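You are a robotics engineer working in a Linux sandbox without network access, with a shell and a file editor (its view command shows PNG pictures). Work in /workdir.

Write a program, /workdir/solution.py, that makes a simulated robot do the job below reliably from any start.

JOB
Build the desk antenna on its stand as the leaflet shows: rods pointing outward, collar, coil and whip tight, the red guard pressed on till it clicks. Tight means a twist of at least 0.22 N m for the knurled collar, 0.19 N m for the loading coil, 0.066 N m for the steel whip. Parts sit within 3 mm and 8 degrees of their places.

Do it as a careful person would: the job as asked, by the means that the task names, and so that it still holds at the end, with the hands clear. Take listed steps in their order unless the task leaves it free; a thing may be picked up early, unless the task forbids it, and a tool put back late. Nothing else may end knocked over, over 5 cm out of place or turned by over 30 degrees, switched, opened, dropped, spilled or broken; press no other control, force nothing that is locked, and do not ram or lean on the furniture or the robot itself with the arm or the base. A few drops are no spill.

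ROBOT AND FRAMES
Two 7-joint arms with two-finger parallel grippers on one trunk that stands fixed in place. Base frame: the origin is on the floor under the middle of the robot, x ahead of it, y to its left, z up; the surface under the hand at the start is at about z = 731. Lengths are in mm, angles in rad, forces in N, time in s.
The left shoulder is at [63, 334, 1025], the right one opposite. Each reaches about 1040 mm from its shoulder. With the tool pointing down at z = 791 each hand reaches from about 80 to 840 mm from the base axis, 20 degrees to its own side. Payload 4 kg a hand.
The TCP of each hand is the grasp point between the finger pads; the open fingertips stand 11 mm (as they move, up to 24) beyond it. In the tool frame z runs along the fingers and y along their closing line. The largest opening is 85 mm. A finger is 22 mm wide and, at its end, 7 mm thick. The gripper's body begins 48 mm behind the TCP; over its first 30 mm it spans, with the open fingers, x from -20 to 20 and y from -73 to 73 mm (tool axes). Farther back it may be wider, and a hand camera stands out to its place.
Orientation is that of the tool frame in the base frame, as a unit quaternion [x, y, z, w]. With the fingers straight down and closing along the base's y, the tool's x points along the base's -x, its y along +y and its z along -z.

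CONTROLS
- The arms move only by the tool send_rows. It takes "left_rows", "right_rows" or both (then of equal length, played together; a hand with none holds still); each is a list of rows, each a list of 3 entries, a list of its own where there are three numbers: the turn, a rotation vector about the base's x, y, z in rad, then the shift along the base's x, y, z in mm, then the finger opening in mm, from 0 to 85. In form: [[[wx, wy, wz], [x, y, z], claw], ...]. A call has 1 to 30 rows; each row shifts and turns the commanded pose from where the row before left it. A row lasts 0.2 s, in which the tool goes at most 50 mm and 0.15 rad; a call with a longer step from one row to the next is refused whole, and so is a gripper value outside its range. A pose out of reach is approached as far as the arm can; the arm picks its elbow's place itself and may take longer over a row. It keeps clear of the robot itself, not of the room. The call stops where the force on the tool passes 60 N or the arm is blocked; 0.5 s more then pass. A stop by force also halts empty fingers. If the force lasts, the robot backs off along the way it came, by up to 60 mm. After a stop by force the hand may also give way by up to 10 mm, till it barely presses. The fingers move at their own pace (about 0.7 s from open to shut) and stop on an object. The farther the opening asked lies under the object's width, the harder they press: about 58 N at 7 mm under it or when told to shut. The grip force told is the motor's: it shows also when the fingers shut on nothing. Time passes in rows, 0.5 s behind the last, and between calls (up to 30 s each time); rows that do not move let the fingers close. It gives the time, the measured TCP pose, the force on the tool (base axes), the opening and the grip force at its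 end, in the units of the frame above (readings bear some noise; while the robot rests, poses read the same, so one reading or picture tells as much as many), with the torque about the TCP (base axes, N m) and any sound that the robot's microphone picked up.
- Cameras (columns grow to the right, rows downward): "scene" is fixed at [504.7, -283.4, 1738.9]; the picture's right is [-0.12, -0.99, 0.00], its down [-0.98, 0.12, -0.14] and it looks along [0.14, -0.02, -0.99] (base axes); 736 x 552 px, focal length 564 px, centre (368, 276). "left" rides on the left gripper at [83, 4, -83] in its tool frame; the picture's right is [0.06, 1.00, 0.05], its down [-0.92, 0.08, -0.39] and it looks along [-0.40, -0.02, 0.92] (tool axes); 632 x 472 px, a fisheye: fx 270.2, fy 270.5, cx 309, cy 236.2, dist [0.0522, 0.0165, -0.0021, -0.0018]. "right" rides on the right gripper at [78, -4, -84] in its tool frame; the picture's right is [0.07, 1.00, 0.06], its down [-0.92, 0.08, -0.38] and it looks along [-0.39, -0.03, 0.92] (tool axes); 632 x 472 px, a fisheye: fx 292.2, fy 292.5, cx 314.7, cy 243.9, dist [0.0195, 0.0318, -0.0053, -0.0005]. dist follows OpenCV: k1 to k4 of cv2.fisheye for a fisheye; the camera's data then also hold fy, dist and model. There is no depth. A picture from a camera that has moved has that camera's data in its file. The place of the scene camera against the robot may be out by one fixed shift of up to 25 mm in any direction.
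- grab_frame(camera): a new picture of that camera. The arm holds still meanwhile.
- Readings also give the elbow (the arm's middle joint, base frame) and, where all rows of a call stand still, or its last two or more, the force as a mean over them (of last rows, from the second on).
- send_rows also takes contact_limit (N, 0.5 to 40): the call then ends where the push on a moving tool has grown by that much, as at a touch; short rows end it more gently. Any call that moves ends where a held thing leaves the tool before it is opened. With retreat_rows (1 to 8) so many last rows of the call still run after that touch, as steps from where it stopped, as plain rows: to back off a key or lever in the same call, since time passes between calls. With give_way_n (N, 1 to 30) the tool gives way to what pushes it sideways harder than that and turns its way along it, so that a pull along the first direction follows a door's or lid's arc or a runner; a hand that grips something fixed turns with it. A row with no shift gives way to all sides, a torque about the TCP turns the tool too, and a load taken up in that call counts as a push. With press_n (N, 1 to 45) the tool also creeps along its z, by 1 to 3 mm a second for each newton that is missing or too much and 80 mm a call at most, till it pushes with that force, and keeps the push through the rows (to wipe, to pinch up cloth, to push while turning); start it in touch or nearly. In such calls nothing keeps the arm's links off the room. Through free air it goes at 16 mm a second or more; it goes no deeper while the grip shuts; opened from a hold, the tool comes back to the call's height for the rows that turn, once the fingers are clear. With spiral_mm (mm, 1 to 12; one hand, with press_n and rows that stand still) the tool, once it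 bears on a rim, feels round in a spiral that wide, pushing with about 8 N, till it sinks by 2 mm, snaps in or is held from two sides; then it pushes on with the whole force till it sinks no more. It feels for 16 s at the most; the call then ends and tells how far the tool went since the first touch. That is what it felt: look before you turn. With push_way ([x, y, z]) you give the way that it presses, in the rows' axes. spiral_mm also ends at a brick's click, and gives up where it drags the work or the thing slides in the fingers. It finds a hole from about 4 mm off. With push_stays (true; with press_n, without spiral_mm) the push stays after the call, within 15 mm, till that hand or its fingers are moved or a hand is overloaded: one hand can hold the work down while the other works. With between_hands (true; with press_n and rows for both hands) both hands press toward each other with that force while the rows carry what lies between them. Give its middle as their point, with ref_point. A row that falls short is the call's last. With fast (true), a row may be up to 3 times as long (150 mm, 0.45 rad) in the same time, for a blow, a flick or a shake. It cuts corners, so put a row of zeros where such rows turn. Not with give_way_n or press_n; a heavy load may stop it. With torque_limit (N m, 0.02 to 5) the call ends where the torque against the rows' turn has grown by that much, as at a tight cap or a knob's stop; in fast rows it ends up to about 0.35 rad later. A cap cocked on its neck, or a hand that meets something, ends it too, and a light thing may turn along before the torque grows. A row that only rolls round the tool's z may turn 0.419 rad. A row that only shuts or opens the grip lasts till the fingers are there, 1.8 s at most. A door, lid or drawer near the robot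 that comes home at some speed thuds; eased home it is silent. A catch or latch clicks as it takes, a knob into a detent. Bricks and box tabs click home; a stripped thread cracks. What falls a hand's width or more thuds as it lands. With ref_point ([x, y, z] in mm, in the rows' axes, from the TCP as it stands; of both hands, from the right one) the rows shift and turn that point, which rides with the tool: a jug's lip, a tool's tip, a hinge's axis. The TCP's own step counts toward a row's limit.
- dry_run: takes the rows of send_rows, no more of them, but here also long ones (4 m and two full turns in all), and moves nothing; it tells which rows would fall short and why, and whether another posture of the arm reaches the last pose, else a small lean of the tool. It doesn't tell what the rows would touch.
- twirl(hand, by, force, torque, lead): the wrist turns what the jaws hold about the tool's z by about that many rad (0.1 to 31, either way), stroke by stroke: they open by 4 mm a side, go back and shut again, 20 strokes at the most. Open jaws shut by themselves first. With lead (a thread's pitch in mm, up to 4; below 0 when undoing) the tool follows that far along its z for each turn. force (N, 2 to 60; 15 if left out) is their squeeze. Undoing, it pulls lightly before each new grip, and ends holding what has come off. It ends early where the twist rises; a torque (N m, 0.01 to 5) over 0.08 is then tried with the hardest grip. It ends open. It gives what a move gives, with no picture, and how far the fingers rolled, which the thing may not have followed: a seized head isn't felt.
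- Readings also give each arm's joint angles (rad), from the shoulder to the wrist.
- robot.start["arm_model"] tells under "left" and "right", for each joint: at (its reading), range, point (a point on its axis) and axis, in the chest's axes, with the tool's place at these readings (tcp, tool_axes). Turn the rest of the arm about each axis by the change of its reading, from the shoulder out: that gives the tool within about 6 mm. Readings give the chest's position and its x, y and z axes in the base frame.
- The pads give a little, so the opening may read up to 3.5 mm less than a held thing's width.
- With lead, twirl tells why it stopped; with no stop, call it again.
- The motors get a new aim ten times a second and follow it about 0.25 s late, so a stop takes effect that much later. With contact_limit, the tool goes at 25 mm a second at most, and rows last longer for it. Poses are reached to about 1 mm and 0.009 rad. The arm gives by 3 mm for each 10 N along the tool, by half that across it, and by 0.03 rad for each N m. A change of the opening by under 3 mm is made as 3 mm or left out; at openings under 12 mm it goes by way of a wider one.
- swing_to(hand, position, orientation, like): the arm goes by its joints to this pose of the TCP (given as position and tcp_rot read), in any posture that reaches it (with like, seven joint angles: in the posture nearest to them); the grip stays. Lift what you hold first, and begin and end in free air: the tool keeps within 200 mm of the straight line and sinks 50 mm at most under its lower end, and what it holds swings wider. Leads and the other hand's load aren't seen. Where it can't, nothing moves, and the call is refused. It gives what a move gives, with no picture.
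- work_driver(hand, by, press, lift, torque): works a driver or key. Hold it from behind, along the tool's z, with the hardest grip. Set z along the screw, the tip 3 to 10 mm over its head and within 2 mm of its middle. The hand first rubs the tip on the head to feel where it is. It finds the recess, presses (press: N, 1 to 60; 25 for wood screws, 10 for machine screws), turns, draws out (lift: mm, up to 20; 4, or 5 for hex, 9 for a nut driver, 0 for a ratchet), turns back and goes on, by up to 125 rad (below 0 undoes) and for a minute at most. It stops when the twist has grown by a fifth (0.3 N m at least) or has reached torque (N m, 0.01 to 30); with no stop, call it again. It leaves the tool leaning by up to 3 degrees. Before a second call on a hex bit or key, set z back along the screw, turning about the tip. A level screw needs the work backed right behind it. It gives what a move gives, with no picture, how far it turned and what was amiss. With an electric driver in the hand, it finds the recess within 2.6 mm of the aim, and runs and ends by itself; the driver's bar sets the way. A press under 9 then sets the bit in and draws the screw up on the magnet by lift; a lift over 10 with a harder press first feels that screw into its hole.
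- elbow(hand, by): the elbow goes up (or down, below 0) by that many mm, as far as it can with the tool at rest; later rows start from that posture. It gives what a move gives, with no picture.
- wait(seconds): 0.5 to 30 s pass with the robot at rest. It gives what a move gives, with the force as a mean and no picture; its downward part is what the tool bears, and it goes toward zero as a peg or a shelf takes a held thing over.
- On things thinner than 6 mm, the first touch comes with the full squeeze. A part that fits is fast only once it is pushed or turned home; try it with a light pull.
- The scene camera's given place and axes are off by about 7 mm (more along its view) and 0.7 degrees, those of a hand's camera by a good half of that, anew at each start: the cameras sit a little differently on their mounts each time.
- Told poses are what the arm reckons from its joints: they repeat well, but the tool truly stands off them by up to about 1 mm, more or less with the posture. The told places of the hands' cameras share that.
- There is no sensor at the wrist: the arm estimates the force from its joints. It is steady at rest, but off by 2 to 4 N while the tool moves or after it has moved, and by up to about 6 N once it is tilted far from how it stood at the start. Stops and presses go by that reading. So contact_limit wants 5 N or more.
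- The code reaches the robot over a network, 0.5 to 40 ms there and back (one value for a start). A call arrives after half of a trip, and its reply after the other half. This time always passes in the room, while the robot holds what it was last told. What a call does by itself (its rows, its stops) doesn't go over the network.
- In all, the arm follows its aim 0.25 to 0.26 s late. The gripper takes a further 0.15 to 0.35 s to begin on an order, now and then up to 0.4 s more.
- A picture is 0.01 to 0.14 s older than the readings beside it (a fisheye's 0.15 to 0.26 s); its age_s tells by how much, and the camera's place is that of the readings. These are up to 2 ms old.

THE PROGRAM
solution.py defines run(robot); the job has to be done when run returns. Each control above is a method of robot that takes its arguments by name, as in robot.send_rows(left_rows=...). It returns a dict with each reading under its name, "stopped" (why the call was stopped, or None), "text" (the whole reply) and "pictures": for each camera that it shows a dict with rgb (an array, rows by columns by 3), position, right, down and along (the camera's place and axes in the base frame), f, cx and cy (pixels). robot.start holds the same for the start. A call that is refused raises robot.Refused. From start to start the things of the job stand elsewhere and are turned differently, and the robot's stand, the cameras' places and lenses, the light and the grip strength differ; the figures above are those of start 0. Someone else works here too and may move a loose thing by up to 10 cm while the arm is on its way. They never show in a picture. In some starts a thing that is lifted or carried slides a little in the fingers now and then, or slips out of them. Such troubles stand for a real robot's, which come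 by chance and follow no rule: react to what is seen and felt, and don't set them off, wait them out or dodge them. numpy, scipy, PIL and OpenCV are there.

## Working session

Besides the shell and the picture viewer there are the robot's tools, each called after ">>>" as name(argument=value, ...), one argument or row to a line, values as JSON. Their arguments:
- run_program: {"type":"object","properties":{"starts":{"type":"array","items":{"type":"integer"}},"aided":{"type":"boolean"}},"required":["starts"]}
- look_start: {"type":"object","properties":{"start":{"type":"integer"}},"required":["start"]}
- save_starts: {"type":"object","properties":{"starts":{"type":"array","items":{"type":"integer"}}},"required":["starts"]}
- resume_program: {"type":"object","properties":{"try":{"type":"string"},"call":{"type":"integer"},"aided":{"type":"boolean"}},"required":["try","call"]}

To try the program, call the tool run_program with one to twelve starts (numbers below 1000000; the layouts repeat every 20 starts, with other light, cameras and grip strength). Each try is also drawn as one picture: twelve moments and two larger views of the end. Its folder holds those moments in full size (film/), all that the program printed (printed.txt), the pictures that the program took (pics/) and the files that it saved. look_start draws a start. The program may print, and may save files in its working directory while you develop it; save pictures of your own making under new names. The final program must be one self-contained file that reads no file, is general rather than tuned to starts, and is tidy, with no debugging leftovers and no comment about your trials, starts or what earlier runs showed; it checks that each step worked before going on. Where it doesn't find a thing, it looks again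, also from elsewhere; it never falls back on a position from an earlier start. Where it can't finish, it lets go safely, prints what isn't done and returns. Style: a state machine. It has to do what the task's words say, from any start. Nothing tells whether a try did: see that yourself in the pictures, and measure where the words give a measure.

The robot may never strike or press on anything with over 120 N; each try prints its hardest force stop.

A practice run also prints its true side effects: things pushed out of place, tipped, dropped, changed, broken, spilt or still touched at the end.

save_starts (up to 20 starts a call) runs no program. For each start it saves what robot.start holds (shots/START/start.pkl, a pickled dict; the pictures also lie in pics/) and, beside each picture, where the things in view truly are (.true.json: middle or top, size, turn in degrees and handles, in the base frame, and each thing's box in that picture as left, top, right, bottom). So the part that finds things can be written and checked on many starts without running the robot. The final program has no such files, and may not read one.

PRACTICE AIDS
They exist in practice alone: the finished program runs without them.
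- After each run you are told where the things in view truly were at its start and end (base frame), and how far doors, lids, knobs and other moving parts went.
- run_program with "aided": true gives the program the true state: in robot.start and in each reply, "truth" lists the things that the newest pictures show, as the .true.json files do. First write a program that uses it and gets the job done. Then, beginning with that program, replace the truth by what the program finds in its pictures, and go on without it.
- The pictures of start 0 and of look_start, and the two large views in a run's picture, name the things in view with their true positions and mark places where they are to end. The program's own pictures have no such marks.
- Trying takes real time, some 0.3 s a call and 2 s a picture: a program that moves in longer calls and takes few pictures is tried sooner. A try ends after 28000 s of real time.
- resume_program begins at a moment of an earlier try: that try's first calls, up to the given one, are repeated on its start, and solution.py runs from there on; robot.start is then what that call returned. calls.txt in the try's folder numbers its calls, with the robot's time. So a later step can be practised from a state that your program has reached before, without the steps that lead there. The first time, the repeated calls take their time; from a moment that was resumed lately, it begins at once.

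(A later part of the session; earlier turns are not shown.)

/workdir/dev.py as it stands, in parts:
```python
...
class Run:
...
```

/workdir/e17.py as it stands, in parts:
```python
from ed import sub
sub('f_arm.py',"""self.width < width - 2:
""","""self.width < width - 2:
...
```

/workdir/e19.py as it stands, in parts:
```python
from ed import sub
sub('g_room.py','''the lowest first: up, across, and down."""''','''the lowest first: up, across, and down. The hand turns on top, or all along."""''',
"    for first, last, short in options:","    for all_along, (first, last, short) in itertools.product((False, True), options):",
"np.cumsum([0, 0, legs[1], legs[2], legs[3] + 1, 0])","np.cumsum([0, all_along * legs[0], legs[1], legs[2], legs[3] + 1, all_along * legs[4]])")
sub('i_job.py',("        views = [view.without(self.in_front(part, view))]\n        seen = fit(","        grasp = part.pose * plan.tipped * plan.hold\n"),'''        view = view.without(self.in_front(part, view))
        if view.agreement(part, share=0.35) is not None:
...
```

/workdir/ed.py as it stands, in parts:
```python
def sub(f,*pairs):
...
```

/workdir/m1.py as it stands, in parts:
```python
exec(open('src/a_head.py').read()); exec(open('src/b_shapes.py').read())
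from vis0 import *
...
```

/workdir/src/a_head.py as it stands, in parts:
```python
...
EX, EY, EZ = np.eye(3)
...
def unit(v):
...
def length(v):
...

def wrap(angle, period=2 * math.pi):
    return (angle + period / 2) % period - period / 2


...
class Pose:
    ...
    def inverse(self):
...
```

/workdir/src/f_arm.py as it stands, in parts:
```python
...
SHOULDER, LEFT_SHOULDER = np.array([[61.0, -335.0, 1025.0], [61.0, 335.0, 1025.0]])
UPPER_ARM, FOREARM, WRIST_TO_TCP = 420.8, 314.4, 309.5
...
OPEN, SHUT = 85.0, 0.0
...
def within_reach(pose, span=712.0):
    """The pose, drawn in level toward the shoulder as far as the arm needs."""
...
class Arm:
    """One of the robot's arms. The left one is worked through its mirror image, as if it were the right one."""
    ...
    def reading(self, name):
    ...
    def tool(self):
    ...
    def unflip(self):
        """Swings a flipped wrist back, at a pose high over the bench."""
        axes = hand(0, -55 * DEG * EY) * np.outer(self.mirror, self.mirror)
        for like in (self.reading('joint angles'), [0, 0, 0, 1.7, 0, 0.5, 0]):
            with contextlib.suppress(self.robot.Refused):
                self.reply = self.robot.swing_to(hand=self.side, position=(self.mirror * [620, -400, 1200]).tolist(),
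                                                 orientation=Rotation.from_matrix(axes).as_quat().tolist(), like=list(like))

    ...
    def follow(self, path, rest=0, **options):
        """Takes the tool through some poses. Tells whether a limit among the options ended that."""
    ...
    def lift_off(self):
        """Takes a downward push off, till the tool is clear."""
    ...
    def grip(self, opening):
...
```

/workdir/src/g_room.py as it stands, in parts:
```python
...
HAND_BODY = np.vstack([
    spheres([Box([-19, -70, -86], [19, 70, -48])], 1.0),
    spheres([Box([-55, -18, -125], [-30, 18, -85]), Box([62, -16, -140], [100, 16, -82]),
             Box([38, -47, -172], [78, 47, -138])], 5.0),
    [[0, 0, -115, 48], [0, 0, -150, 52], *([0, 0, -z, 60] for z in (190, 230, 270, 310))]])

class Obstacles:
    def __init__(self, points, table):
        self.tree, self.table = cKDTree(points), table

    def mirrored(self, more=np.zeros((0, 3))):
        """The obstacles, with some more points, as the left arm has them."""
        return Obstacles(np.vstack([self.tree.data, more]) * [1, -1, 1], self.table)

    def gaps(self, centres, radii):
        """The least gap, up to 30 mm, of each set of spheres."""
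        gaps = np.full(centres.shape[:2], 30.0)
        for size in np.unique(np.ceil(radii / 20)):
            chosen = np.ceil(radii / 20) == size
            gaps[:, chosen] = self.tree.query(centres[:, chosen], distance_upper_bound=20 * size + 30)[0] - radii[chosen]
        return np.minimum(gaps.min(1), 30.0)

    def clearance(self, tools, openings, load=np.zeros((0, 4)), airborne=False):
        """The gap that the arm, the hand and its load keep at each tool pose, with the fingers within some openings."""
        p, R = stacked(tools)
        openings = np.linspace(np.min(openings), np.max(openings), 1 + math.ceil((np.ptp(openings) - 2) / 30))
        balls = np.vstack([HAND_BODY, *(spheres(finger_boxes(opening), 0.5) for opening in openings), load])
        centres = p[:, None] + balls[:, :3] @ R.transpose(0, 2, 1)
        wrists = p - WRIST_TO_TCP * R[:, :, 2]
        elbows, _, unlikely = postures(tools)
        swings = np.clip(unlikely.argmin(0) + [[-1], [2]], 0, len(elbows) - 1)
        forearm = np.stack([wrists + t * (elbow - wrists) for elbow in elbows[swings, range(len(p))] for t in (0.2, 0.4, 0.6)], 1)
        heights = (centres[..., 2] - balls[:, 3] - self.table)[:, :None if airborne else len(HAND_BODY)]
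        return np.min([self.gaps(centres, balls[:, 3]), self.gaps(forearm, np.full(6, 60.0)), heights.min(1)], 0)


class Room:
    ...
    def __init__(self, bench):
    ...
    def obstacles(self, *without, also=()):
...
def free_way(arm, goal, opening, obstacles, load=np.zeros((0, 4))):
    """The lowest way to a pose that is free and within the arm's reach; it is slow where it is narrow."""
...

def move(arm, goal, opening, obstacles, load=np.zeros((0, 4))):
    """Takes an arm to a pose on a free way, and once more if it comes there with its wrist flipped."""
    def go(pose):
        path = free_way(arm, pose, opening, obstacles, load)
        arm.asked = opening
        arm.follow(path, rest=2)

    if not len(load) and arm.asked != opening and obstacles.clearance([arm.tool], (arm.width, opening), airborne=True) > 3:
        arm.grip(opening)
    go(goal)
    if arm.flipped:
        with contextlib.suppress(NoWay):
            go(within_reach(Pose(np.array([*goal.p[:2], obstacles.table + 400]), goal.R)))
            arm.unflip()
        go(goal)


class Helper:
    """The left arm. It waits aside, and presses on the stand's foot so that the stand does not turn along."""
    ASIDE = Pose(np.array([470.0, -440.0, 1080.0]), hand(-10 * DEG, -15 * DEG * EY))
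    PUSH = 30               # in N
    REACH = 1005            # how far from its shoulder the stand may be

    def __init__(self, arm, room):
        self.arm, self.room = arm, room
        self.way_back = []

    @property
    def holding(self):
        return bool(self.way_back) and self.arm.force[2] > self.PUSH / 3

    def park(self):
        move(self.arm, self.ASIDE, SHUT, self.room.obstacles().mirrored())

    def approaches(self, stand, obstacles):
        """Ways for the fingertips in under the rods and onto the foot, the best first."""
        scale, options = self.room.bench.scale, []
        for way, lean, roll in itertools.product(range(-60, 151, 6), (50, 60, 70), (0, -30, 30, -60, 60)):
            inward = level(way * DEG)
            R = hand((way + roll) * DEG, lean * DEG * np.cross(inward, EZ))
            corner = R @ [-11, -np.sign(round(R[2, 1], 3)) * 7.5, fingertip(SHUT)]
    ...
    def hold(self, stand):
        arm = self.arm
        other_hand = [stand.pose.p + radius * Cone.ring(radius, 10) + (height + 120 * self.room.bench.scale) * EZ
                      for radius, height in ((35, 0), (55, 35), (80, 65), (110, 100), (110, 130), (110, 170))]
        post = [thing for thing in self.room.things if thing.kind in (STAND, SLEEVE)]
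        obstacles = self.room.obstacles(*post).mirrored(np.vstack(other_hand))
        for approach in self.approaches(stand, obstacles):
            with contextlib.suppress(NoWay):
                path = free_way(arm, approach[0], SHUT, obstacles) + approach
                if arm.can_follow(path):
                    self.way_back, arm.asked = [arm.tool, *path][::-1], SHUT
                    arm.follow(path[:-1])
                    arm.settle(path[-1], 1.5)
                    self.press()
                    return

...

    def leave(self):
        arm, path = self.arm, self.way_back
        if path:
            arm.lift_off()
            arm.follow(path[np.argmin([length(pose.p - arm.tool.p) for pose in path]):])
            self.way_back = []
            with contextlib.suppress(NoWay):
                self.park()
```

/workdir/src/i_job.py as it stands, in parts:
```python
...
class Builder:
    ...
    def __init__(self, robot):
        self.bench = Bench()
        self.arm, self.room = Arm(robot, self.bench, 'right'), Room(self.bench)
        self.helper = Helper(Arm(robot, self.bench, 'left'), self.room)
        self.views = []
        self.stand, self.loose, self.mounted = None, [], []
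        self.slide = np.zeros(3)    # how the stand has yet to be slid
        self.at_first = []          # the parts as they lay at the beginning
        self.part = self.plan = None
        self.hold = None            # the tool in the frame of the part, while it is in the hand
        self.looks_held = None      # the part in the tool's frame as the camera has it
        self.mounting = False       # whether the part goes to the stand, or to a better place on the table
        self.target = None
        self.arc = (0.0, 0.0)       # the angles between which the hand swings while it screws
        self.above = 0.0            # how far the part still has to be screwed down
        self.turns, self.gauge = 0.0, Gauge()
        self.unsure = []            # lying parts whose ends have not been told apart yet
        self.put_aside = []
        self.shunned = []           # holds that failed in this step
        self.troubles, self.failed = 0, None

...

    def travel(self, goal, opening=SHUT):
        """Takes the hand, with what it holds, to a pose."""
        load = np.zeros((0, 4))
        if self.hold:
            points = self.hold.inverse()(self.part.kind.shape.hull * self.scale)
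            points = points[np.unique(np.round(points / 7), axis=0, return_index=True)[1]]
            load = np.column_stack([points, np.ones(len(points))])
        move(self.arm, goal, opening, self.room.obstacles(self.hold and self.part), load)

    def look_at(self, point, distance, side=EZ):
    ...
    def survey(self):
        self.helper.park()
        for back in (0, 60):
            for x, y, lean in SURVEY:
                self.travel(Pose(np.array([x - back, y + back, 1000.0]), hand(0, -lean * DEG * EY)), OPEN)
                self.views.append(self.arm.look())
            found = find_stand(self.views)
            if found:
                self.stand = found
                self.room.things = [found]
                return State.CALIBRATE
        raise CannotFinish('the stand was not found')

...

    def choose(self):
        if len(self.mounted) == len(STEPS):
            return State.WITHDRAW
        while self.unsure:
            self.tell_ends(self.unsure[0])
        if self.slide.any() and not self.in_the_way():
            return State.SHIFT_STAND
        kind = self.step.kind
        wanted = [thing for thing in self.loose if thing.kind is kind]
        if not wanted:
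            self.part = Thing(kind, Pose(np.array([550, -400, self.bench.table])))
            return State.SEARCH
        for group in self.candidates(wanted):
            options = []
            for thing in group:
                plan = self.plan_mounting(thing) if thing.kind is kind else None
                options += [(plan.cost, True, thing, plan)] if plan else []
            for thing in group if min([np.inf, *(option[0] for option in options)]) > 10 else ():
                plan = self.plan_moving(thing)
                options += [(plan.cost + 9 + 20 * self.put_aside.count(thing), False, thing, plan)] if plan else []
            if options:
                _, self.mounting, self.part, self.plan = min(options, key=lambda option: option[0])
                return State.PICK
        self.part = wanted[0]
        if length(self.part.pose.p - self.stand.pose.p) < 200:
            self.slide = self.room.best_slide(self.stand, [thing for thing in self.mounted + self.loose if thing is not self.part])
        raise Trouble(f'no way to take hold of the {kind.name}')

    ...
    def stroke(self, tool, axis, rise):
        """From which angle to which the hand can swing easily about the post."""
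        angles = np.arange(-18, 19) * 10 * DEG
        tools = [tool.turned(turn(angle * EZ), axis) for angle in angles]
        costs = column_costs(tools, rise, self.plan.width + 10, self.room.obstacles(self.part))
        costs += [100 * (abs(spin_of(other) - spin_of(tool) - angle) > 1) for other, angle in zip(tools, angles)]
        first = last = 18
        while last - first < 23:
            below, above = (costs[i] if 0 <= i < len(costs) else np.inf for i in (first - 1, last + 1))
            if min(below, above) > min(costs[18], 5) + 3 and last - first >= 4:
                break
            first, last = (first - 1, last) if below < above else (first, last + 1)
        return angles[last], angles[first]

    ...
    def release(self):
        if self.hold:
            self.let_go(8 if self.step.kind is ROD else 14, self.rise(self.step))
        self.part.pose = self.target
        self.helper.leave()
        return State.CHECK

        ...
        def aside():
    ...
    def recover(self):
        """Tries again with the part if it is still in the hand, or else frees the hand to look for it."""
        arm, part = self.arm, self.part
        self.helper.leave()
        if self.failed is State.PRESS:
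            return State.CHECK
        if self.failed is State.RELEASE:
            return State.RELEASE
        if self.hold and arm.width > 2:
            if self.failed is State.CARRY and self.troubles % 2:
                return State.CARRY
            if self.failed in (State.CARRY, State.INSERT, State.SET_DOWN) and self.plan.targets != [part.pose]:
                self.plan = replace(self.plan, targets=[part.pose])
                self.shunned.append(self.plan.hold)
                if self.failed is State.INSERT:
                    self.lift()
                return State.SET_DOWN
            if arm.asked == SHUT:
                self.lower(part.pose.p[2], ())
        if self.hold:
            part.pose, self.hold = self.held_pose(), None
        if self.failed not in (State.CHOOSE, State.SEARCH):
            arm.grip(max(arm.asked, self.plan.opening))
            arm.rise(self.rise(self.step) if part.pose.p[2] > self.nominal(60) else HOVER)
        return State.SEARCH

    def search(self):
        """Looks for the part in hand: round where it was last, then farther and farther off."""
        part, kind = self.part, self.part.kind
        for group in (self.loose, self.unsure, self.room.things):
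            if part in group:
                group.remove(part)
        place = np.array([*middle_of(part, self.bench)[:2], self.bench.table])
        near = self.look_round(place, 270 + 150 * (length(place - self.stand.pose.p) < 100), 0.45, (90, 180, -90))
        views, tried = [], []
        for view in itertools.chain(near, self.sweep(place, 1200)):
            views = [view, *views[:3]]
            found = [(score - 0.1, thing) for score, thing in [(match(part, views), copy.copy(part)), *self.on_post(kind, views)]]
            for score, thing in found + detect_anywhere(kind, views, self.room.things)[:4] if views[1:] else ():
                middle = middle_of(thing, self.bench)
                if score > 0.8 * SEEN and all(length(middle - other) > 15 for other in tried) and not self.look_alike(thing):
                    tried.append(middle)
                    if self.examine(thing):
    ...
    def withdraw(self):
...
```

```bash
cd /workdir && grep -n -e 'LEFT' -e '^= steady' -e '^> steady' -e '^> release collar' runs/028_start101/log.txt | cut -c1-330 | head -30; echo; grep -n -e 'LEFT' -e '^= steady' -e '^> steady' runs/028_start112/log.txt | cut -c1-400 | sed -n 20,60p; echo;  grep -n -e '^= steady' -e '^= tighten' runs/028_start100/log.txt | cut -c1-300
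```

```text
2:  # 1 LEFT 1 {} [452.2, -83.8, 1030.9] [-0.1, 0.0, 0.0] [0.824, 0.654, 0.03, 0.974, -0.019, 1.515, 2.342] RF [-0.2, -0.2, 0.1] None {}
3:  # 3 LEFT 30 {} [467.7, 423.0, 1080.5] [-1.8, 0.9, 0.7] [0.393, 0.084, 0.74, 1.712, -0.154, 1.131, 0.319] RF [0.1, -0.5, -0.2] None {}
4:  # 4 LEFT 3 {} [469.2, 441.7, 1079.9] [-0.1, 0.3, -0.4] [0.419, 0.103, 0.846, 1.707, -0.204, 1.129, 0.305] RF [0.1, -0.1, 0.1] None {}
380:> steady collar call 282 cpu 79 wall 541
381:  # 285 LEFT 29 {} [613.6, -389.0, 797.9] [-2.8, 1.4, -1.4] [1.314, 1.447, 0.576, 0.82, 1.278, 0.419, -1.621] RF [-0.7, -0.4, -0.3] None {}
382:  # 286 LEFT 2 {} [631.0, -395.9, 791.4] [-2.3, 1.9, -1.1] [1.26, 1.489, 0.534, 0.709, 1.243, 0.445, -1.538] RF [-1.0, -0.4, -0.2] None {}
383:  # 287 LEFT 6 {'press_n': 30, 'push_stays': True} [628.4, -392.3, 782.3] [4.3, -3.1, 16.4] [1.299, 1.525, 0.632, 0.742, 1.295, 0.424, -1.705] RF [-0.2, -0.7, -0.6] None {}
387:= steady 31 [628.4 392.3 782.3] z[ 8.7  3.9 -3. ] x[0.4 5.5 8.3] F[ 4.3  3.1 16.4] q[1.299, 1.525, 0.632, 0.742, 1.295, 0.424, -1.705]
511:> release collar call 379 cpu 85 wall 852
514:  # 382 LEFT 1 {'contact_limit': 40} [625.6, -390.6, 782.1] [-2.2, 2.5, -1.2] [1.323, 1.534, 0.677, 0.766, 1.307, 0.421, -1.768] RF [-1.1, -0.4, -0.6] stopped in row 1 (left hand): the arm was blocked (hand on something outside); the commanded pose is now the measured one {}
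515:  # 383 LEFT 1 {'contact_limit': 40} [625.3, -390.2, 787.2] [-2.0, 3.0, -1.0] [1.323, 1.518, 0.67, 0.777, 1.306, 0.414, -1.754] RF [-0.8, -0.6, -0.7] None {}
516:  # 384 LEFT 1 {'contact_limit': 40} [624.7, -390.7, 793.4] [-1.9, 2.7, -2.2] [1.325, 1.508, 0.67, 0.787, 1.306, 0.41, -1.751] RF [-1.1, -0.7, -0.5] None {}
517:  # 385 LEFT 30 {} [528.5, -350.3, 1078.8] [-2.2, 1.8, -1.2] [1.525, 0.883, 0.651, 1.173, 0.922, 0.449, -1.077] RF [-1.3, -0.4, 0.3] None {'left hand out of reach, approa': 'row 15 (row 15: the arm would meet the other arm; short by 47.0 mm and 0.087 rad)'}
518:  # 386 LEFT 1 {} [528.8, -348.8, 1079.0] [-1.9, 2.4, -1.2] [1.527, 0.881, 0.656, 1.18, 0.925, 0.443, -1.08] RF [-1.3, -0.6, 0.4] None {'left hand out of reach, approa': 'row 1 (row 1: the arm would meet the other arm; short by 45.0 mm and 0.087 rad)'}

660:> steady coil call 493 cpu 92 wall 938
661:  # 496 LEFT 30 {} [454.1, -328.8, 845.3] [0.5, 0.2, 0.0] [1.532, 1.075, 0.422, 1.391, 1.438, 0.48, -1.243] RF [0.1, 2.5, -0.8] None {}
662:  # 497 LEFT 6 {} [533.6, -362.2, 794.2] [-0.8, -0.8, -2.2] [1.354, 1.253, 0.356, 1.091, 1.354, 0.463, -1.061] RF [0.3, 2.8, -0.9] None {}
663:  # 498 LEFT 2 {} [549.6, -370.8, 785.1] [1.2, -0.6, -2.7] [1.316, 1.292, 0.335, 1.018, 1.337, 0.457, -1.011] RF [0.5, 3.1, -1.0] None {}
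664:  # 499 LEFT 6 {'press_n': 30, 'push_stays': True} [547.0, -368.1, 776.5] [4.3, -4.5, 18.0] [1.365, 1.321, 0.426, 1.054, 1.414, 0.426, -1.182] RF [0.8, 2.6, -1.2] None {}
668:= steady 38 [547.  368.1 776.5] z[ 8.   3.7 -4.7] x[-1.4  8.8  4.5] F[ 4.3  4.5 18. ] q[1.365, 1.321, 0.426, 1.054, 1.414, 0.426, -1.182]
757:  # 566 LEFT 1 {'contact_limit': 40} [545.5, -366.6, 776.2] [4.1, -5.6, 23.7] [1.379, 1.325, 0.45, 1.068, 1.436, 0.419, -1.227] RF [-1.2, -0.4, -0.8] None {}
758:  # 567 LEFT 1 {'contact_limit': 40} [545.7, -366.6, 776.3] [4.8, -7.2, 18.0] [1.372, 1.319, 0.44, 1.066, 1.426, 0.417, -1.206] RF [-1.3, -0.3, -0.6] None {}
759:  # 568 LEFT 1 {'contact_limit': 40} [545.8, -366.7, 776.5] [4.8, -6.5, 13.3] [1.365, 1.314, 0.426, 1.063, 1.414, 0.419, -1.178] RF [-1.3, -0.3, -0.6] None {}
760:  # 569 LEFT 1 {'contact_limit': 40} [545.2, -366.2, 776.7] [4.3, -5.0, 8.3] [1.358, 1.309, 0.412, 1.063, 1.401, 0.422, -1.152] RF [-1.2, -0.3, -0.7] None {}
761:  # 570 LEFT 1 {'contact_limit': 40} [543.9, -364.2, 777.1] [3.3, -4.0, 3.4] [1.354, 1.3, 0.401, 1.07, 1.391, 0.422, -1.133] RF [-1.2, -0.5, -0.7] None {}
762:  # 571 LEFT 1 {'contact_limit': 40} [542.7, -362.1, 777.1] [0.1, -2.7, 0.6] [1.351, 1.292, 0.389, 1.077, 1.381, 0.424, -1.112] RF [-1.3, -0.4, -0.7] None {}
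763:  # 572 LEFT 1 {'contact_limit': 40} [542.8, -360.4, 781.9] [-0.2, -0.9, -2.2] [1.347, 1.279, 0.384, 1.086, 1.377, 0.426, -1.1] RF [-1.3, -0.2, -0.7] None {}
764:  # 573 LEFT 30 {} [461.8, 77.3, 1080.7] [0.8, -2.5, -2.1] [0.871, 0.014, 0.18, 1.929, 0.351, 0.634, -0.326] RF [-0.6, 0.2, -1.1] None {}
765:  # 574 LEFT 8 {} [469.5, 439.7, 1080.6] [2.9, -1.0, -0.2] [0.41, 0.098, 0.826, 1.709, -0.197, 1.127, 0.286] RF [-1.6, 0.2, 0.5] None {}
766:  # 576 LEFT 4 {} [470.8, 438.8, 1079.8] [2.4, -1.2, -0.2] [0.414, 0.105, 0.822, 1.703, -0.19, 1.127, 0.286] RF [-1.5, -0.2, 0.3] None {}
860:> steady whip call 638 cpu 106 wall 1263
1273:  # 1053 LEFT 28 {} [450.0, -283.2, 1069.3] [-0.4, -2.4, -0.2] [1.244, 0.597, 0.01, 1.745, 2.149, 0.705, -3.019] RF [-1.7, 1.2, 0.6] stopped in row 19 (left hand): the force on the tool passed its limit at 87 N (the readings are from after the stop) (hand on the other arm); the commanded pose is now the measured one {}
1276:  # 1054 LEFT 1 {'contact_limit': 40} [454.4, -280.6, 1073.3] [1.0, -1.6, -2.8] [1.243, 0.588, 0.016, 1.735, 2.119, 0.689, -2.986] RF [-3.3, 2.0, 1.2] None {}
1277:  # 1055 LEFT 1 {'contact_limit': 40} [453.9, -279.7, 1079.6] [1.3, -2.8, -3.1] [1.244, 0.576, 0.017, 1.731, 2.101, 0.682, -2.964] RF [-3.3, 2.0, 0.9] None {}
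1278:  # 1056 LEFT 17 {} [471.2, 437.2, 1080.3] [2.6, -2.0, -0.9] [0.161, 0.094, 0.534, 1.693, -0.159, 1.127, 0.244] RF [-5.9, 1.1, 1.6] None {}
1279:  # 1058 LEFT 4 {} [469.5, 440.2, 1079.4] [3.3, -2.8, -0.7] [0.159, 0.094, 0.536, 1.696, -0.15, 1.126, 0.244] RF [-5.5, 1.6, 0.6] None {}
1585:> steady whip call 1353 cpu 183 wall 1848
1586:  # 1356 LEFT 30 {} [452.3, -328.6, 844.7] [1.2, -4.5, 0.0] [1.363, 1.042, 0.099, 1.389, 1.651, 0.686, -1.264] RF [0.8, -2.8, -0.9] None {}
1587:  # 1357 LEFT 6 {} [531.6, -362.5, 794.7] [0.9, -2.2, -1.3] [1.241, 1.23, 0.094, 1.096, 1.602, 0.604, -1.11] RF [0.9, -2.8, -0.9] None {}
1588:  # 1358 LEFT 2 {} [547.8, -370.9, 784.8] [0.7, -3.5, -2.7] [1.213, 1.278, 0.079, 1.011, 1.566, 0.6, -1.038] RF [0.7, -2.9, -0.8] None {}
1589:  # 1359 LEFT 6 {'press_n': 30, 'push_stays': True} [544.1, -368.3, 775.8] [2.3, -9.2, 16.9] [1.243, 1.295, 0.133, 1.049, 1.658, 0.592, -1.192] RF [1.4, -2.9, -0.9] None {}
1593:= steady 38 [544.1 368.3 775.8] z[ 8.   3.7 -4.7] x[-1.4  8.8  4.5] F[ 2.3  9.2 16.9] q[1.243, 1.295, 0.133, 1.049, 1.658, 0.592, -1.192]
1686:  # 1428 LEFT 1 {'contact_limit': 40} [543.5, -366.3, 775.4] [2.8, -7.7, 23.5] [1.25, 1.295, 0.143, 1.061, 1.676, 0.595, -1.225] RF [0.6, -0.2, -2.5] None {}
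1687:  # 1429 LEFT 1 {'contact_limit': 40} [543.6, -366.5, 775.5] [2.8, -7.4, 18.6] [1.246, 1.293, 0.134, 1.056, 1.66, 0.595, -1.201] RF [0.5, -0.2, -2.5] None {}
1688:  # 1430 LEFT 1 {'contact_limit': 40} [543.7, -366.5, 775.7] [4.0, -9.0, 12.7] [1.243, 1.29, 0.129, 1.052, 1.648, 0.593, -1.18] RF [0.6, -0.4, -2.4] None {}
1689:  # 1431 LEFT 1 {'contact_limit': 40} [543.8, -366.6, 775.8] [4.6, -7.8, 7.8] [1.237, 1.288, 0.12, 1.047, 1.628, 0.593, -1.152] RF [0.7, -0.3, -2.5] None {}
1690:  # 1432 LEFT 1 {'contact_limit': 40} [542.4, -365.5, 776.3] [3.0, -7.1, 3.7] [1.236, 1.281, 0.115, 1.052, 1.62, 0.592, -1.136] RF [0.6, -0.2, -2.4] None {}
1691:  # 1433 LEFT 1 {'contact_limit': 40} [539.5, -363.4, 777.0] [1.2, -4.2, 0.3] [1.234, 1.272, 0.106, 1.061, 1.606, 0.592, -1.119] RF [0.6, -0.4, -2.4] None {}
1692:  # 1434 LEFT 1 {'contact_limit': 40} [540.0, -363.0, 782.7] [2.3, -4.1, -2.1] [1.232, 1.26, 0.103, 1.066, 1.599, 0.592, -1.107] RF [0.8, -0.2, -2.4] None {}
1693:  # 1435 LEFT 30 {} [461.9, 78.6, 1078.2] [2.8, -1.2, -1.4] [0.639, 0.026, -0.059, 1.918, 0.367, 0.646, -0.339] RF [0.2, -0.4, -1.0] None {}
1694:  # 1436 LEFT 8 {} [469.3, 439.7, 1078.2] [2.1, -2.4, -1.7] [0.101, 0.096, 0.469, 1.693, -0.14, 1.129, 0.232] RF [0.0, 0.5, -1.9] None {}
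1695:  # 1438 LEFT 4 {} [470.6, 439.8, 1080.0] [1.7, -1.4, -2.4] [0.098, 0.091, 0.469, 1.696, -0.147, 1.121, 0.237] RF [-0.3, -0.4, -2.0] None {}

1015:= steady 46 [575.2 -29.1 776.5] z[ 3.3  7.1 -6.2] x[-6.7  6.4  3.7] F[ 0.5  3.7 29. ] q[-0.417, 1.278, -0.977, 1.922, -0.291, -0.195, 2.683]
1160:= tighten RELEASE n 5 twist 0.29 last3 0.32 sd 0.070 grip 45 coll[ 0.3  0.6 -0. ] y-124 t0 stan[ 0.4  0.4 -0.8] y160 t0
1843:= steady 30 [551.4  40.8 776.4] z[ 8.1 -3.5 -4.7] x[ 1.6 -6.4  7.5] F[ 2.9  1.8 27.7] q[1.215, 1.15, 0.194, 1.496, 1.234, 0.979, -3.086]
1983:= tighten RELEASE n 3 twist 0.46 last3 0.46 sd 0.058 grip 45 coil[-0.4  0.6 -0.5] y-109 t0 stan[-0.5  0.9 -0.8] y160 t0
2169:= steady 34 [553.   37.9 777. ] z[ 7.5 -2.3 -6.2] x[5.6 7.2 4.1] F[ 0.1  2.6 30.4] q[0.81, 1.075, -0.375, 1.602, 1.602, 1.161, -1.491]
2260:= tighten RELEASE n 1 twist 0.47 last3 0.47 sd 0.124 grip 44 whip[-0.5  1.2 -0.9] y49 t0 stan[-0.6  0.7 -0.8] y160 t0
```

```bash
cd /workdir && cat > t53.py <<'E'
from dev import *
for d in sorted(glob.glob('runs/02[678]*')):
    R=Run(d[5:]); out=d[5:].ljust(14)
    for s in('right','left'):
        q=np.array([c[2][s+'_joint angles'] for c in R.calls if c and s+'_position' in c[2]])
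        out+=' | '+' '.join(f'{q[:,i].min():.1f},{q[:,i].max():.1f}'.rjust(8) for i in (0,1,2,4,5,6))
    print(out)
E
python3 t53.py
```

```text
026_start0     | -0.9,0.9  0.3,1.2 -1.1,1.0 -0.8,1.3  0.4,1.7 -2.5,2.3 |  0.1,1.2 -0.0,1.0 -0.0,0.7 -0.2,1.4  0.8,1.7 -1.5,2.5
026_start11    | -1.4,0.6  0.3,1.5 -1.1,0.7 -0.6,1.1  0.4,1.8 -2.4,2.3 | -0.0,1.5 -0.0,1.4 -0.2,0.5 -0.1,1.7  0.3,1.3 -1.8,2.2
026_start12    | -1.7,1.0  0.2,1.5 -1.1,0.9 -1.1,0.9  0.3,1.6 -2.4,2.1 |  0.2,1.5 -0.0,1.3  0.0,0.8 -0.2,1.6  0.5,1.5 -1.3,2.3
026_start13    | -0.9,0.8  0.1,1.3 -0.7,1.1 -1.0,0.6  0.5,1.6 -2.5,2.3 |  0.2,0.8  0.1,1.2  0.0,0.9 -2.0,-0.0  1.1,1.5  0.3,2.4
026_start14    | -1.4,0.5  0.2,1.6 -1.2,0.8 -0.9,0.9 -0.4,1.7 -2.4,2.8 |  0.4,0.9  0.1,0.4  0.1,0.8 -0.2,-0.0  1.1,1.3  0.3,2.3
026_start18    | -1.5,1.3  0.3,1.3 -0.9,1.1 -1.3,0.7  0.4,1.7 -2.5,2.5 |  0.5,1.0  0.1,0.4  0.2,1.0 -0.2,-0.1  1.1,1.4  0.3,2.4
026_start2     | -1.4,1.2  0.1,1.5 -1.5,1.0 -0.7,1.1  0.5,1.8 -2.7,2.3 |  0.1,0.8  0.1,1.5 -0.1,0.8 -1.2,-0.0  1.1,1.7  0.2,2.3
026_start8     | -1.5,0.4  0.2,1.3 -1.1,0.6 -1.1,1.0  0.3,1.7 -2.4,2.4 |  0.4,1.7  0.0,1.5  0.2,1.0 -0.2,1.0  0.0,1.3 -2.5,2.3
027_start14    | -1.1,0.9  0.3,1.9 -1.8,0.6 -0.8,1.4 -0.5,1.8 -2.5,2.1 |  0.4,0.9  0.1,0.4  0.1,0.8 -0.2,-0.0  1.1,1.3  0.3,2.3
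027_start15    | -1.3,1.3  0.3,1.5 -0.9,1.0 -0.9,0.6  0.2,1.8 -2.5,2.4 | -0.1,1.3  0.0,1.4 -0.4,0.3 -0.1,1.6  0.5,1.3 -1.6,2.2
027_start16    | -1.0,0.8  0.2,1.2 -0.6,1.1 -1.1,1.1  0.3,1.8 -2.5,3.1 | -0.1,1.2 -0.0,1.2 -0.6,1.0 -0.4,2.4 -0.3,1.3 -2.4,2.3
027_start17    | -1.2,0.8  0.3,1.4 -1.0,0.8 -1.0,1.0  0.3,1.7 -2.5,2.3 |  0.1,0.8  0.1,1.4 -0.1,0.8 -1.7,-0.0  0.7,1.7  0.2,2.4
027_start18    | -1.2,1.3 -0.0,1.2 -0.7,1.0 -0.8,2.7 -1.7,1.7 -2.6,2.5 | -0.2,1.0  0.1,1.5 -0.9,1.0 -1.3,-0.1  0.2,1.4  0.2,2.8
027_start19    | -1.2,1.0  0.2,1.5 -1.4,0.5 -0.2,1.0  0.4,2.0 -2.6,2.4 |  0.3,1.5  0.1,1.6  0.1,0.9 -0.2,0.9  0.0,1.6 -2.0,2.4
027_start3     | -0.8,1.0  0.3,1.4 -0.6,1.2 -1.2,1.0  0.3,1.7 -2.5,2.4 |  0.0,0.7  0.1,1.2 -0.1,0.5 -2.2,0.0  0.5,1.4  0.2,2.3
027_start4     | -1.0,0.7  0.3,1.8 -1.4,0.6 -0.3,1.5  0.4,1.7 -2.4,2.4 |  0.2,1.3  0.1,1.5 -0.1,0.8 -0.2,1.5  0.5,1.7 -1.9,2.5
027_start7     | -0.8,0.8  0.3,1.4 -1.0,1.4 -0.9,0.6  0.4,1.7 -2.5,2.5 | -0.1,1.2  0.1,1.4 -0.3,0.5 -1.1,1.3  0.7,1.7 -2.8,2.5
027_start9     | -1.2,0.8 -0.3,1.3 -0.9,1.4 -1.0,0.8  0.5,1.6 -2.5,2.5 |  0.2,1.0  0.1,1.4 -0.2,0.9 -1.7,-0.1  0.8,1.3  0.3,3.0
028_start100   | -1.0,1.0  0.3,1.4 -1.2,1.3 -0.7,1.2  0.4,1.9 -2.5,2.4 | -0.8,1.4 -0.0,1.3 -1.0,0.8 -1.1,1.6 -0.2,1.3 -3.1,3.1
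028_start101   | -1.1,1.1  0.1,1.8 -2.3,1.1 -0.9,2.5  0.4,1.9 -2.5,2.4 |  0.4,1.6  0.1,1.5  0.0,0.8 -0.2,1.3  0.4,1.5 -1.8,2.3
028_start102   | -1.5,1.4  0.1,1.4 -2.1,0.6 -1.1,1.3  0.3,1.8 -2.7,2.0 |  0.2,0.8  0.1,1.5 -0.1,0.8 -1.2,-0.0  1.1,1.7  0.2,2.4
028_start103   |  1.7,3.1 -0.9,-0.3  1.4,2.4  0.3,0.9  1.2,1.6 -1.1,2.5 | -0.1,0.3  0.1,0.6 -0.4,0.2 -0.1,0.2  1.1,1.6  0.2,2.5
028_start104   | -1.3,1.4  0.0,1.6 -1.2,1.8 -1.0,2.9 -1.8,1.8 -2.6,2.3 |  0.1,1.2  0.1,1.5 -0.2,0.6 -0.2,1.6  0.6,1.2 -2.0,2.2
028_start105   | -1.4,1.2  0.3,1.6 -1.3,0.9 -0.6,1.1  0.3,1.9 -2.8,2.3 | -0.0,0.8  0.1,1.7 -1.3,0.8 -1.0,-0.0 -0.2,1.5  0.2,2.7
028_start106   | -1.6,0.9  0.2,1.3 -2.0,0.4 -0.6,1.2 -0.6,1.8 -2.6,2.0 | -0.4,0.8  0.1,1.5 -1.1,0.8 -1.4,-0.0  0.0,1.7  0.2,3.0
028_start108   | -1.5,1.4 -0.0,1.4 -2.3,0.5 -2.6,1.5 -1.7,1.7 -2.6,2.4 |  0.3,1.0  0.1,1.4 -0.1,0.9 -2.2,-0.1  0.7,1.4  0.3,2.3
028_start111   | -1.8,1.2 -0.4,1.8 -1.8,0.7 -0.7,1.2  0.3,1.8 -2.9,3.1 |  0.1,1.5  0.0,1.4 -0.2,0.8 -0.2,0.7 -0.0,1.3 -1.0,2.2
028_start112   | -1.7,1.1  0.1,1.7 -1.7,0.3 -0.6,1.5  0.3,1.9 -2.7,2.0 |  0.1,1.5  0.0,1.3 -0.1,0.9 -0.2,2.1  0.4,1.6 -3.0,2.3
```

```bash
cd /workdir && cat > e20.py <<'E'
from ed import sub
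sub('f_arm.py',
'''    @property
    def flipped(self):
        roll, bend = self.reading('joint angles')[4:6]
        return abs(roll) > math.pi / 2 and bend < 0
''','''    @property
    def flipped(self):
        """Whether the shoulder or the wrist is bent the other way round, which brings joints near their ends."""
        joints = self.reading('joint angles')
        return abs(joints[0]) + abs(joints[2]) > math.pi and joints[1] < 0 or abs(joints[4]) > math.pi / 2 and joints[5] < 0
''',
'''"""Swings a flipped wrist back, at a pose high over the bench."""''','''"""Swings a flipped arm back, at a pose high over the bench."""''')
sub('g_room.py',
'''class Obstacles:
''','''def arm_surface(arm):
    """Points all round an arm and its hand as they stand, in the base frame."""
    joints = SHOULDER, arm.mirror * arm.reading('elbow'), arm.tool(-WRIST_TO_TCP * EZ)
    centres = np.vstack([np.linspace(joints[0], joints[1], 9), np.linspace(joints[1], joints[2], 8), arm.tool(HAND_BODY[:, :3])])
    radii = np.concatenate([np.full(17, 60.0), HAND_BODY[:, 3]]) + 8
    ways = unit(np.array([way for way in itertools.product((-3, -1, 1, 3), repeat=3) if 3 in np.abs(way)]))
    return thinned((centres + radii[:, None] * ways[:, None]).reshape(-1, 3), 12) * arm.mirror


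class Obstacles:
''',
'''    def mirrored(self, more=np.zeros((0, 3))):
        """The obstacles, with some more points, as the left arm has them."""
        return Obstacles(np.vstack([self.tree.data, more]) * [1, -1, 1], self.table)
''','''    def met_by(self, arm, *more):
        """The obstacles, with some more sets of points, as an arm has them."""
        return Obstacles(np.vstack([self.tree.data, *more]) * arm.mirror, self.table)
''',
('def move(arm, goal','class Helper:'),
'''def move(arm, goal, opening, obstacles, load=np.zeros((0, 4))):
    """Takes an arm to a pose on a free way, and once more if it is flipped on the way or before."""
    def go(pose):
        path = free_way(arm, pose, opening, obstacles, load)
        arm.asked = opening
        arm.follow(path, rest=2)

    if not len(load) and arm.asked != opening and obstacles.clearance([arm.tool], (arm.width, opening), airborne=True) > 3:
        arm.grip(opening)
    try:
        go(goal)
    except NoWay:
        if not arm.flipped:
            raise
    if arm.flipped:
        with contextlib.suppress(NoWay):
            go(within_reach(Pose(np.array([*arm.tool.p[:2], obstacles.table + 400]), arm.tool.R)))
            arm.unflip()
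        go(goal)


''',
'''    def __init__(self, arm, room):
        self.arm, self.room = arm, room
''','''    def __init__(self, arm, other_arm, room):
        self.arm, self.other_arm, self.room = arm, other_arm, room
''',
'''    def park(self):
        move(self.arm, self.ASIDE, SHUT, self.room.obstacles().mirrored())

''','',
'''obstacles = self.room.obstacles(*post).mirrored(np.vstack(other_hand))''',
'''obstacles = self.room.obstacles(*post).met_by(arm, arm_surface(self.other_arm), *other_hand)''',
'''                    self.way_back, arm.asked = [arm.tool, *path][::-1], SHUT
                    arm.follow(path[:-1])
''','''                    self.way_back, arm.asked = approach[::-1], SHUT
                    arm.follow(path[:-1])
''',
('    def leave(self):','                self.park()'),
'''    def leave(self):
        """Backs out from under the rods and goes aside."""
        arm, apart = self.arm, [length(pose.p - self.arm.tool.p) for pose in self.way_back]
        if min(apart, default=np.inf) < 40:
            arm.lift_off()
            arm.follow(self.way_back[np.argmin(apart):])
        self.way_back = []
        if length(arm.tool.p - self.ASIDE.p) > 30:
            move(arm, self.ASIDE, SHUT, self.room.obstacles().met_by(arm, arm_surface(self.other_arm)))
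@@''','@@                self.park()\n','')
sub('a_head.py',
'''def wrap(angle''','''def thinned(points, spacing):
    return points[np.unique(np.round(points / spacing), axis=0, return_index=True)[1]]


def wrap(angle''')
sub('i_job.py',
"Helper(Arm(robot, self.bench, 'left'), self.room)","Helper(Arm(robot, self.bench, 'left'), self.arm, self.room)",
'''            points = self.hold.inverse()(self.part.kind.shape.hull * self.scale)
            points = points[np.unique(np.round(points / 7), axis=0, return_index=True)[1]]
''','''            points = thinned(self.hold.inverse()(self.part.kind.shape.hull * self.scale), 7)
''',
'''        move(self.arm, goal, opening, self.room.obstacles(self.hold and self.part), load)
''','''        move(self.arm, goal, opening, self.obstacles(self.hold and self.part), load)
''',
'''    def travel(self, goal, opening=SHUT):''','''    def obstacles(self, without):
        return self.room.obstacles(without).met_by(self.arm, arm_surface(self.helper.arm))

    def send_helper_aside(self):
        try:
            self.helper.leave()
        except NoWay:
            self.withdraw()
            self.helper.leave()

    def travel(self, goal, opening=SHUT):''',
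'''        self.helper.park()
''','''        self.helper.leave()
''',
'''    def choose(self):
''','''    def choose(self):
        self.send_helper_aside()
''',
'''self.plan.width + 10, self.room.obstacles(self.part))''','''self.plan.width + 10, self.obstacles(self.part))''',
'''        self.part.pose = self.target
        self.helper.leave()
''','''        self.part.pose = self.target
        self.send_helper_aside()
''',
'''        arm, part = self.arm, self.part
        self.helper.leave()
''','''        arm, part = self.arm, self.part
        with contextlib.suppress(NoWay):
            self.helper.leave()
''',
'''        part, kind = self.part, self.part.kind
        for group in''','''        part, kind = self.part, self.part.kind
        self.send_helper_aside()
        for group in''')
E
cat ed.py; cp -r src src_028; python3 e20.py && ./build.sh && sed -n '/^def move/,$p' src/g_room.py
```

```text
def sub(f,*pairs):
    f='/workdir/src/'+f if '/' not in f else f; s=open(f).read()
    for a,b in zip(pairs[::2],pairs[1::2]):
        if isinstance(a,tuple):
            assert s.count(a[0])==1,(s.count(a[0]),a[0]); i=s.index(a[0]); j=s.index(a[1],i+1) if a[1] else len(s); s=s[:i]+b+s[j:]
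        else:
            assert s.count(a)==1,(s.count(a),a); s=s.replace(a,b)
    open(f,'w').write(s)
def move(arm, goal, opening, obstacles, load=np.zeros((0, 4))):
    """Takes an arm to a pose on a free way, and once more if it is flipped on the way or before."""
    def go(pose):
        path = free_way(arm, pose, opening, obstacles, load)
        arm.asked = opening
        arm.follow(path, rest=2)

    if not len(load) and arm.asked != opening and obstacles.clearance([arm.tool], (arm.width, opening), airborne=True) > 3:
        arm.grip(opening)
    try:
        go(goal)
    except NoWay:
        if not arm.flipped:
            raise
    if arm.flipped:
        with contextlib.suppress(NoWay):
            go(within_reach(Pose(np.array([*arm.tool.p[:2], obstacles.table + 400]), arm.tool.R)))
            arm.unflip()
        go(goal)


class Helper:
    """The left arm. It waits aside, and presses on the stand's foot so that the stand does not turn along."""
    ASIDE = Pose(np.array([470.0, -440.0, 1080.0]), hand(-10 * DEG, -15 * DEG * EY))
    PUSH = 30               # in N
    REACH = 1005            # how far from its shoulder the stand may be

    def __init__(self, arm, other_arm, room):
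        self.arm, self.other_arm, self.room = arm, other_arm, room
        self.way_back = []

    @property
    def holding(self):
        return bool(self.way_back) and self.arm.force[2] > self.PUSH / 3

    def approaches(self, stand, obstacles):
        """Ways for the fingertips in under the rods and onto the foot, the best first."""
        scale, options = self.room.bench.scale, []
        for way, lean, roll in itertools.product(range(-60, 151, 6), (50, 60, 70), (0, -30, 30, -60, 60)):
            inward = level(way * DEG)
            R = hand((way + roll) * DEG, lean * DEG * np.cross(inward, EZ))
            corner = R @ [-11, -np.sign(round(R[2, 1], 3)) * 7.5, fingertip(SHUT)]
            over = Pose(stand.pose.p * self.arm.mirror + scale * (22 * EZ - 41 * inward) + 6 * EZ - corner, R)
            options.append([over.shifted(-back * R[:, 2]) for back in range(120, -1, -20)])
        costs = np.maximum(*(strain([poses[i] for poses in options], -0.5) for i in (0, -1)))
        for i in np.flatnonzero(np.isfinite(costs)):
            costs[i] += 2 * excess(obstacles.clearance(options[i], SHUT).min(), 16, 3)
        return [options[i] for i in np.argsort(costs)[:40:4] if np.isfinite(costs[i])]

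    def hold(self, stand):
        arm = self.arm
        other_hand = [stand.pose.p + radius * Cone.ring(radius, 10) + (height + 120 * self.room.bench.scale) * EZ
                      for radius, height in ((35, 0), (55, 35), (80, 65), (110, 100), (110, 130), (110, 170))]
        post = [thing for thing in self.room.things if thing.kind in (STAND, SLEEVE)]
        obstacles = self.room.obstacles(*post).met_by(arm, arm_surface(self.other_arm), *other_hand)
        for approach in self.approaches(stand, obstacles):
            with contextlib.suppress(NoWay):
                path = free_way(arm, approach[0], SHUT, obstacles) + approach
                if arm.can_follow(path):
                    self.way_back, arm.asked = approach[::-1], SHUT
                    arm.follow(path[:-1])
                    arm.settle(path[-1], 1.5)
                    self.press()
                    return

    def press(self):
        """The push leans toward the shoulder, or the stretched arm would shove the stand away."""
        arm = self.arm
        way = unit(0.4 * level(bearing(SHOULDER - arm.tool.p)) - EZ) * arm.mirror
        for _ in range(3):
            if self.way_back and not self.holding:
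                arm.stay(6, press_n=self.PUSH, push_way=way.tolist(), push_stays=True)

    def leave(self):
        """Backs out from under the rods and goes aside."""
        arm, apart = self.arm, [length(pose.p - self.arm.tool.p) for pose in self.way_back]
        if min(apart, default=np.inf) < 40:
            arm.lift_off()
            arm.follow(self.way_back[np.argmin(apart):])
        self.way_back = []
        if length(arm.tool.p - self.ASIDE.p) > 30:
            move(arm, self.ASIDE, SHUT, self.room.obstacles().met_by(arm, arm_surface(self.other_arm)))
```

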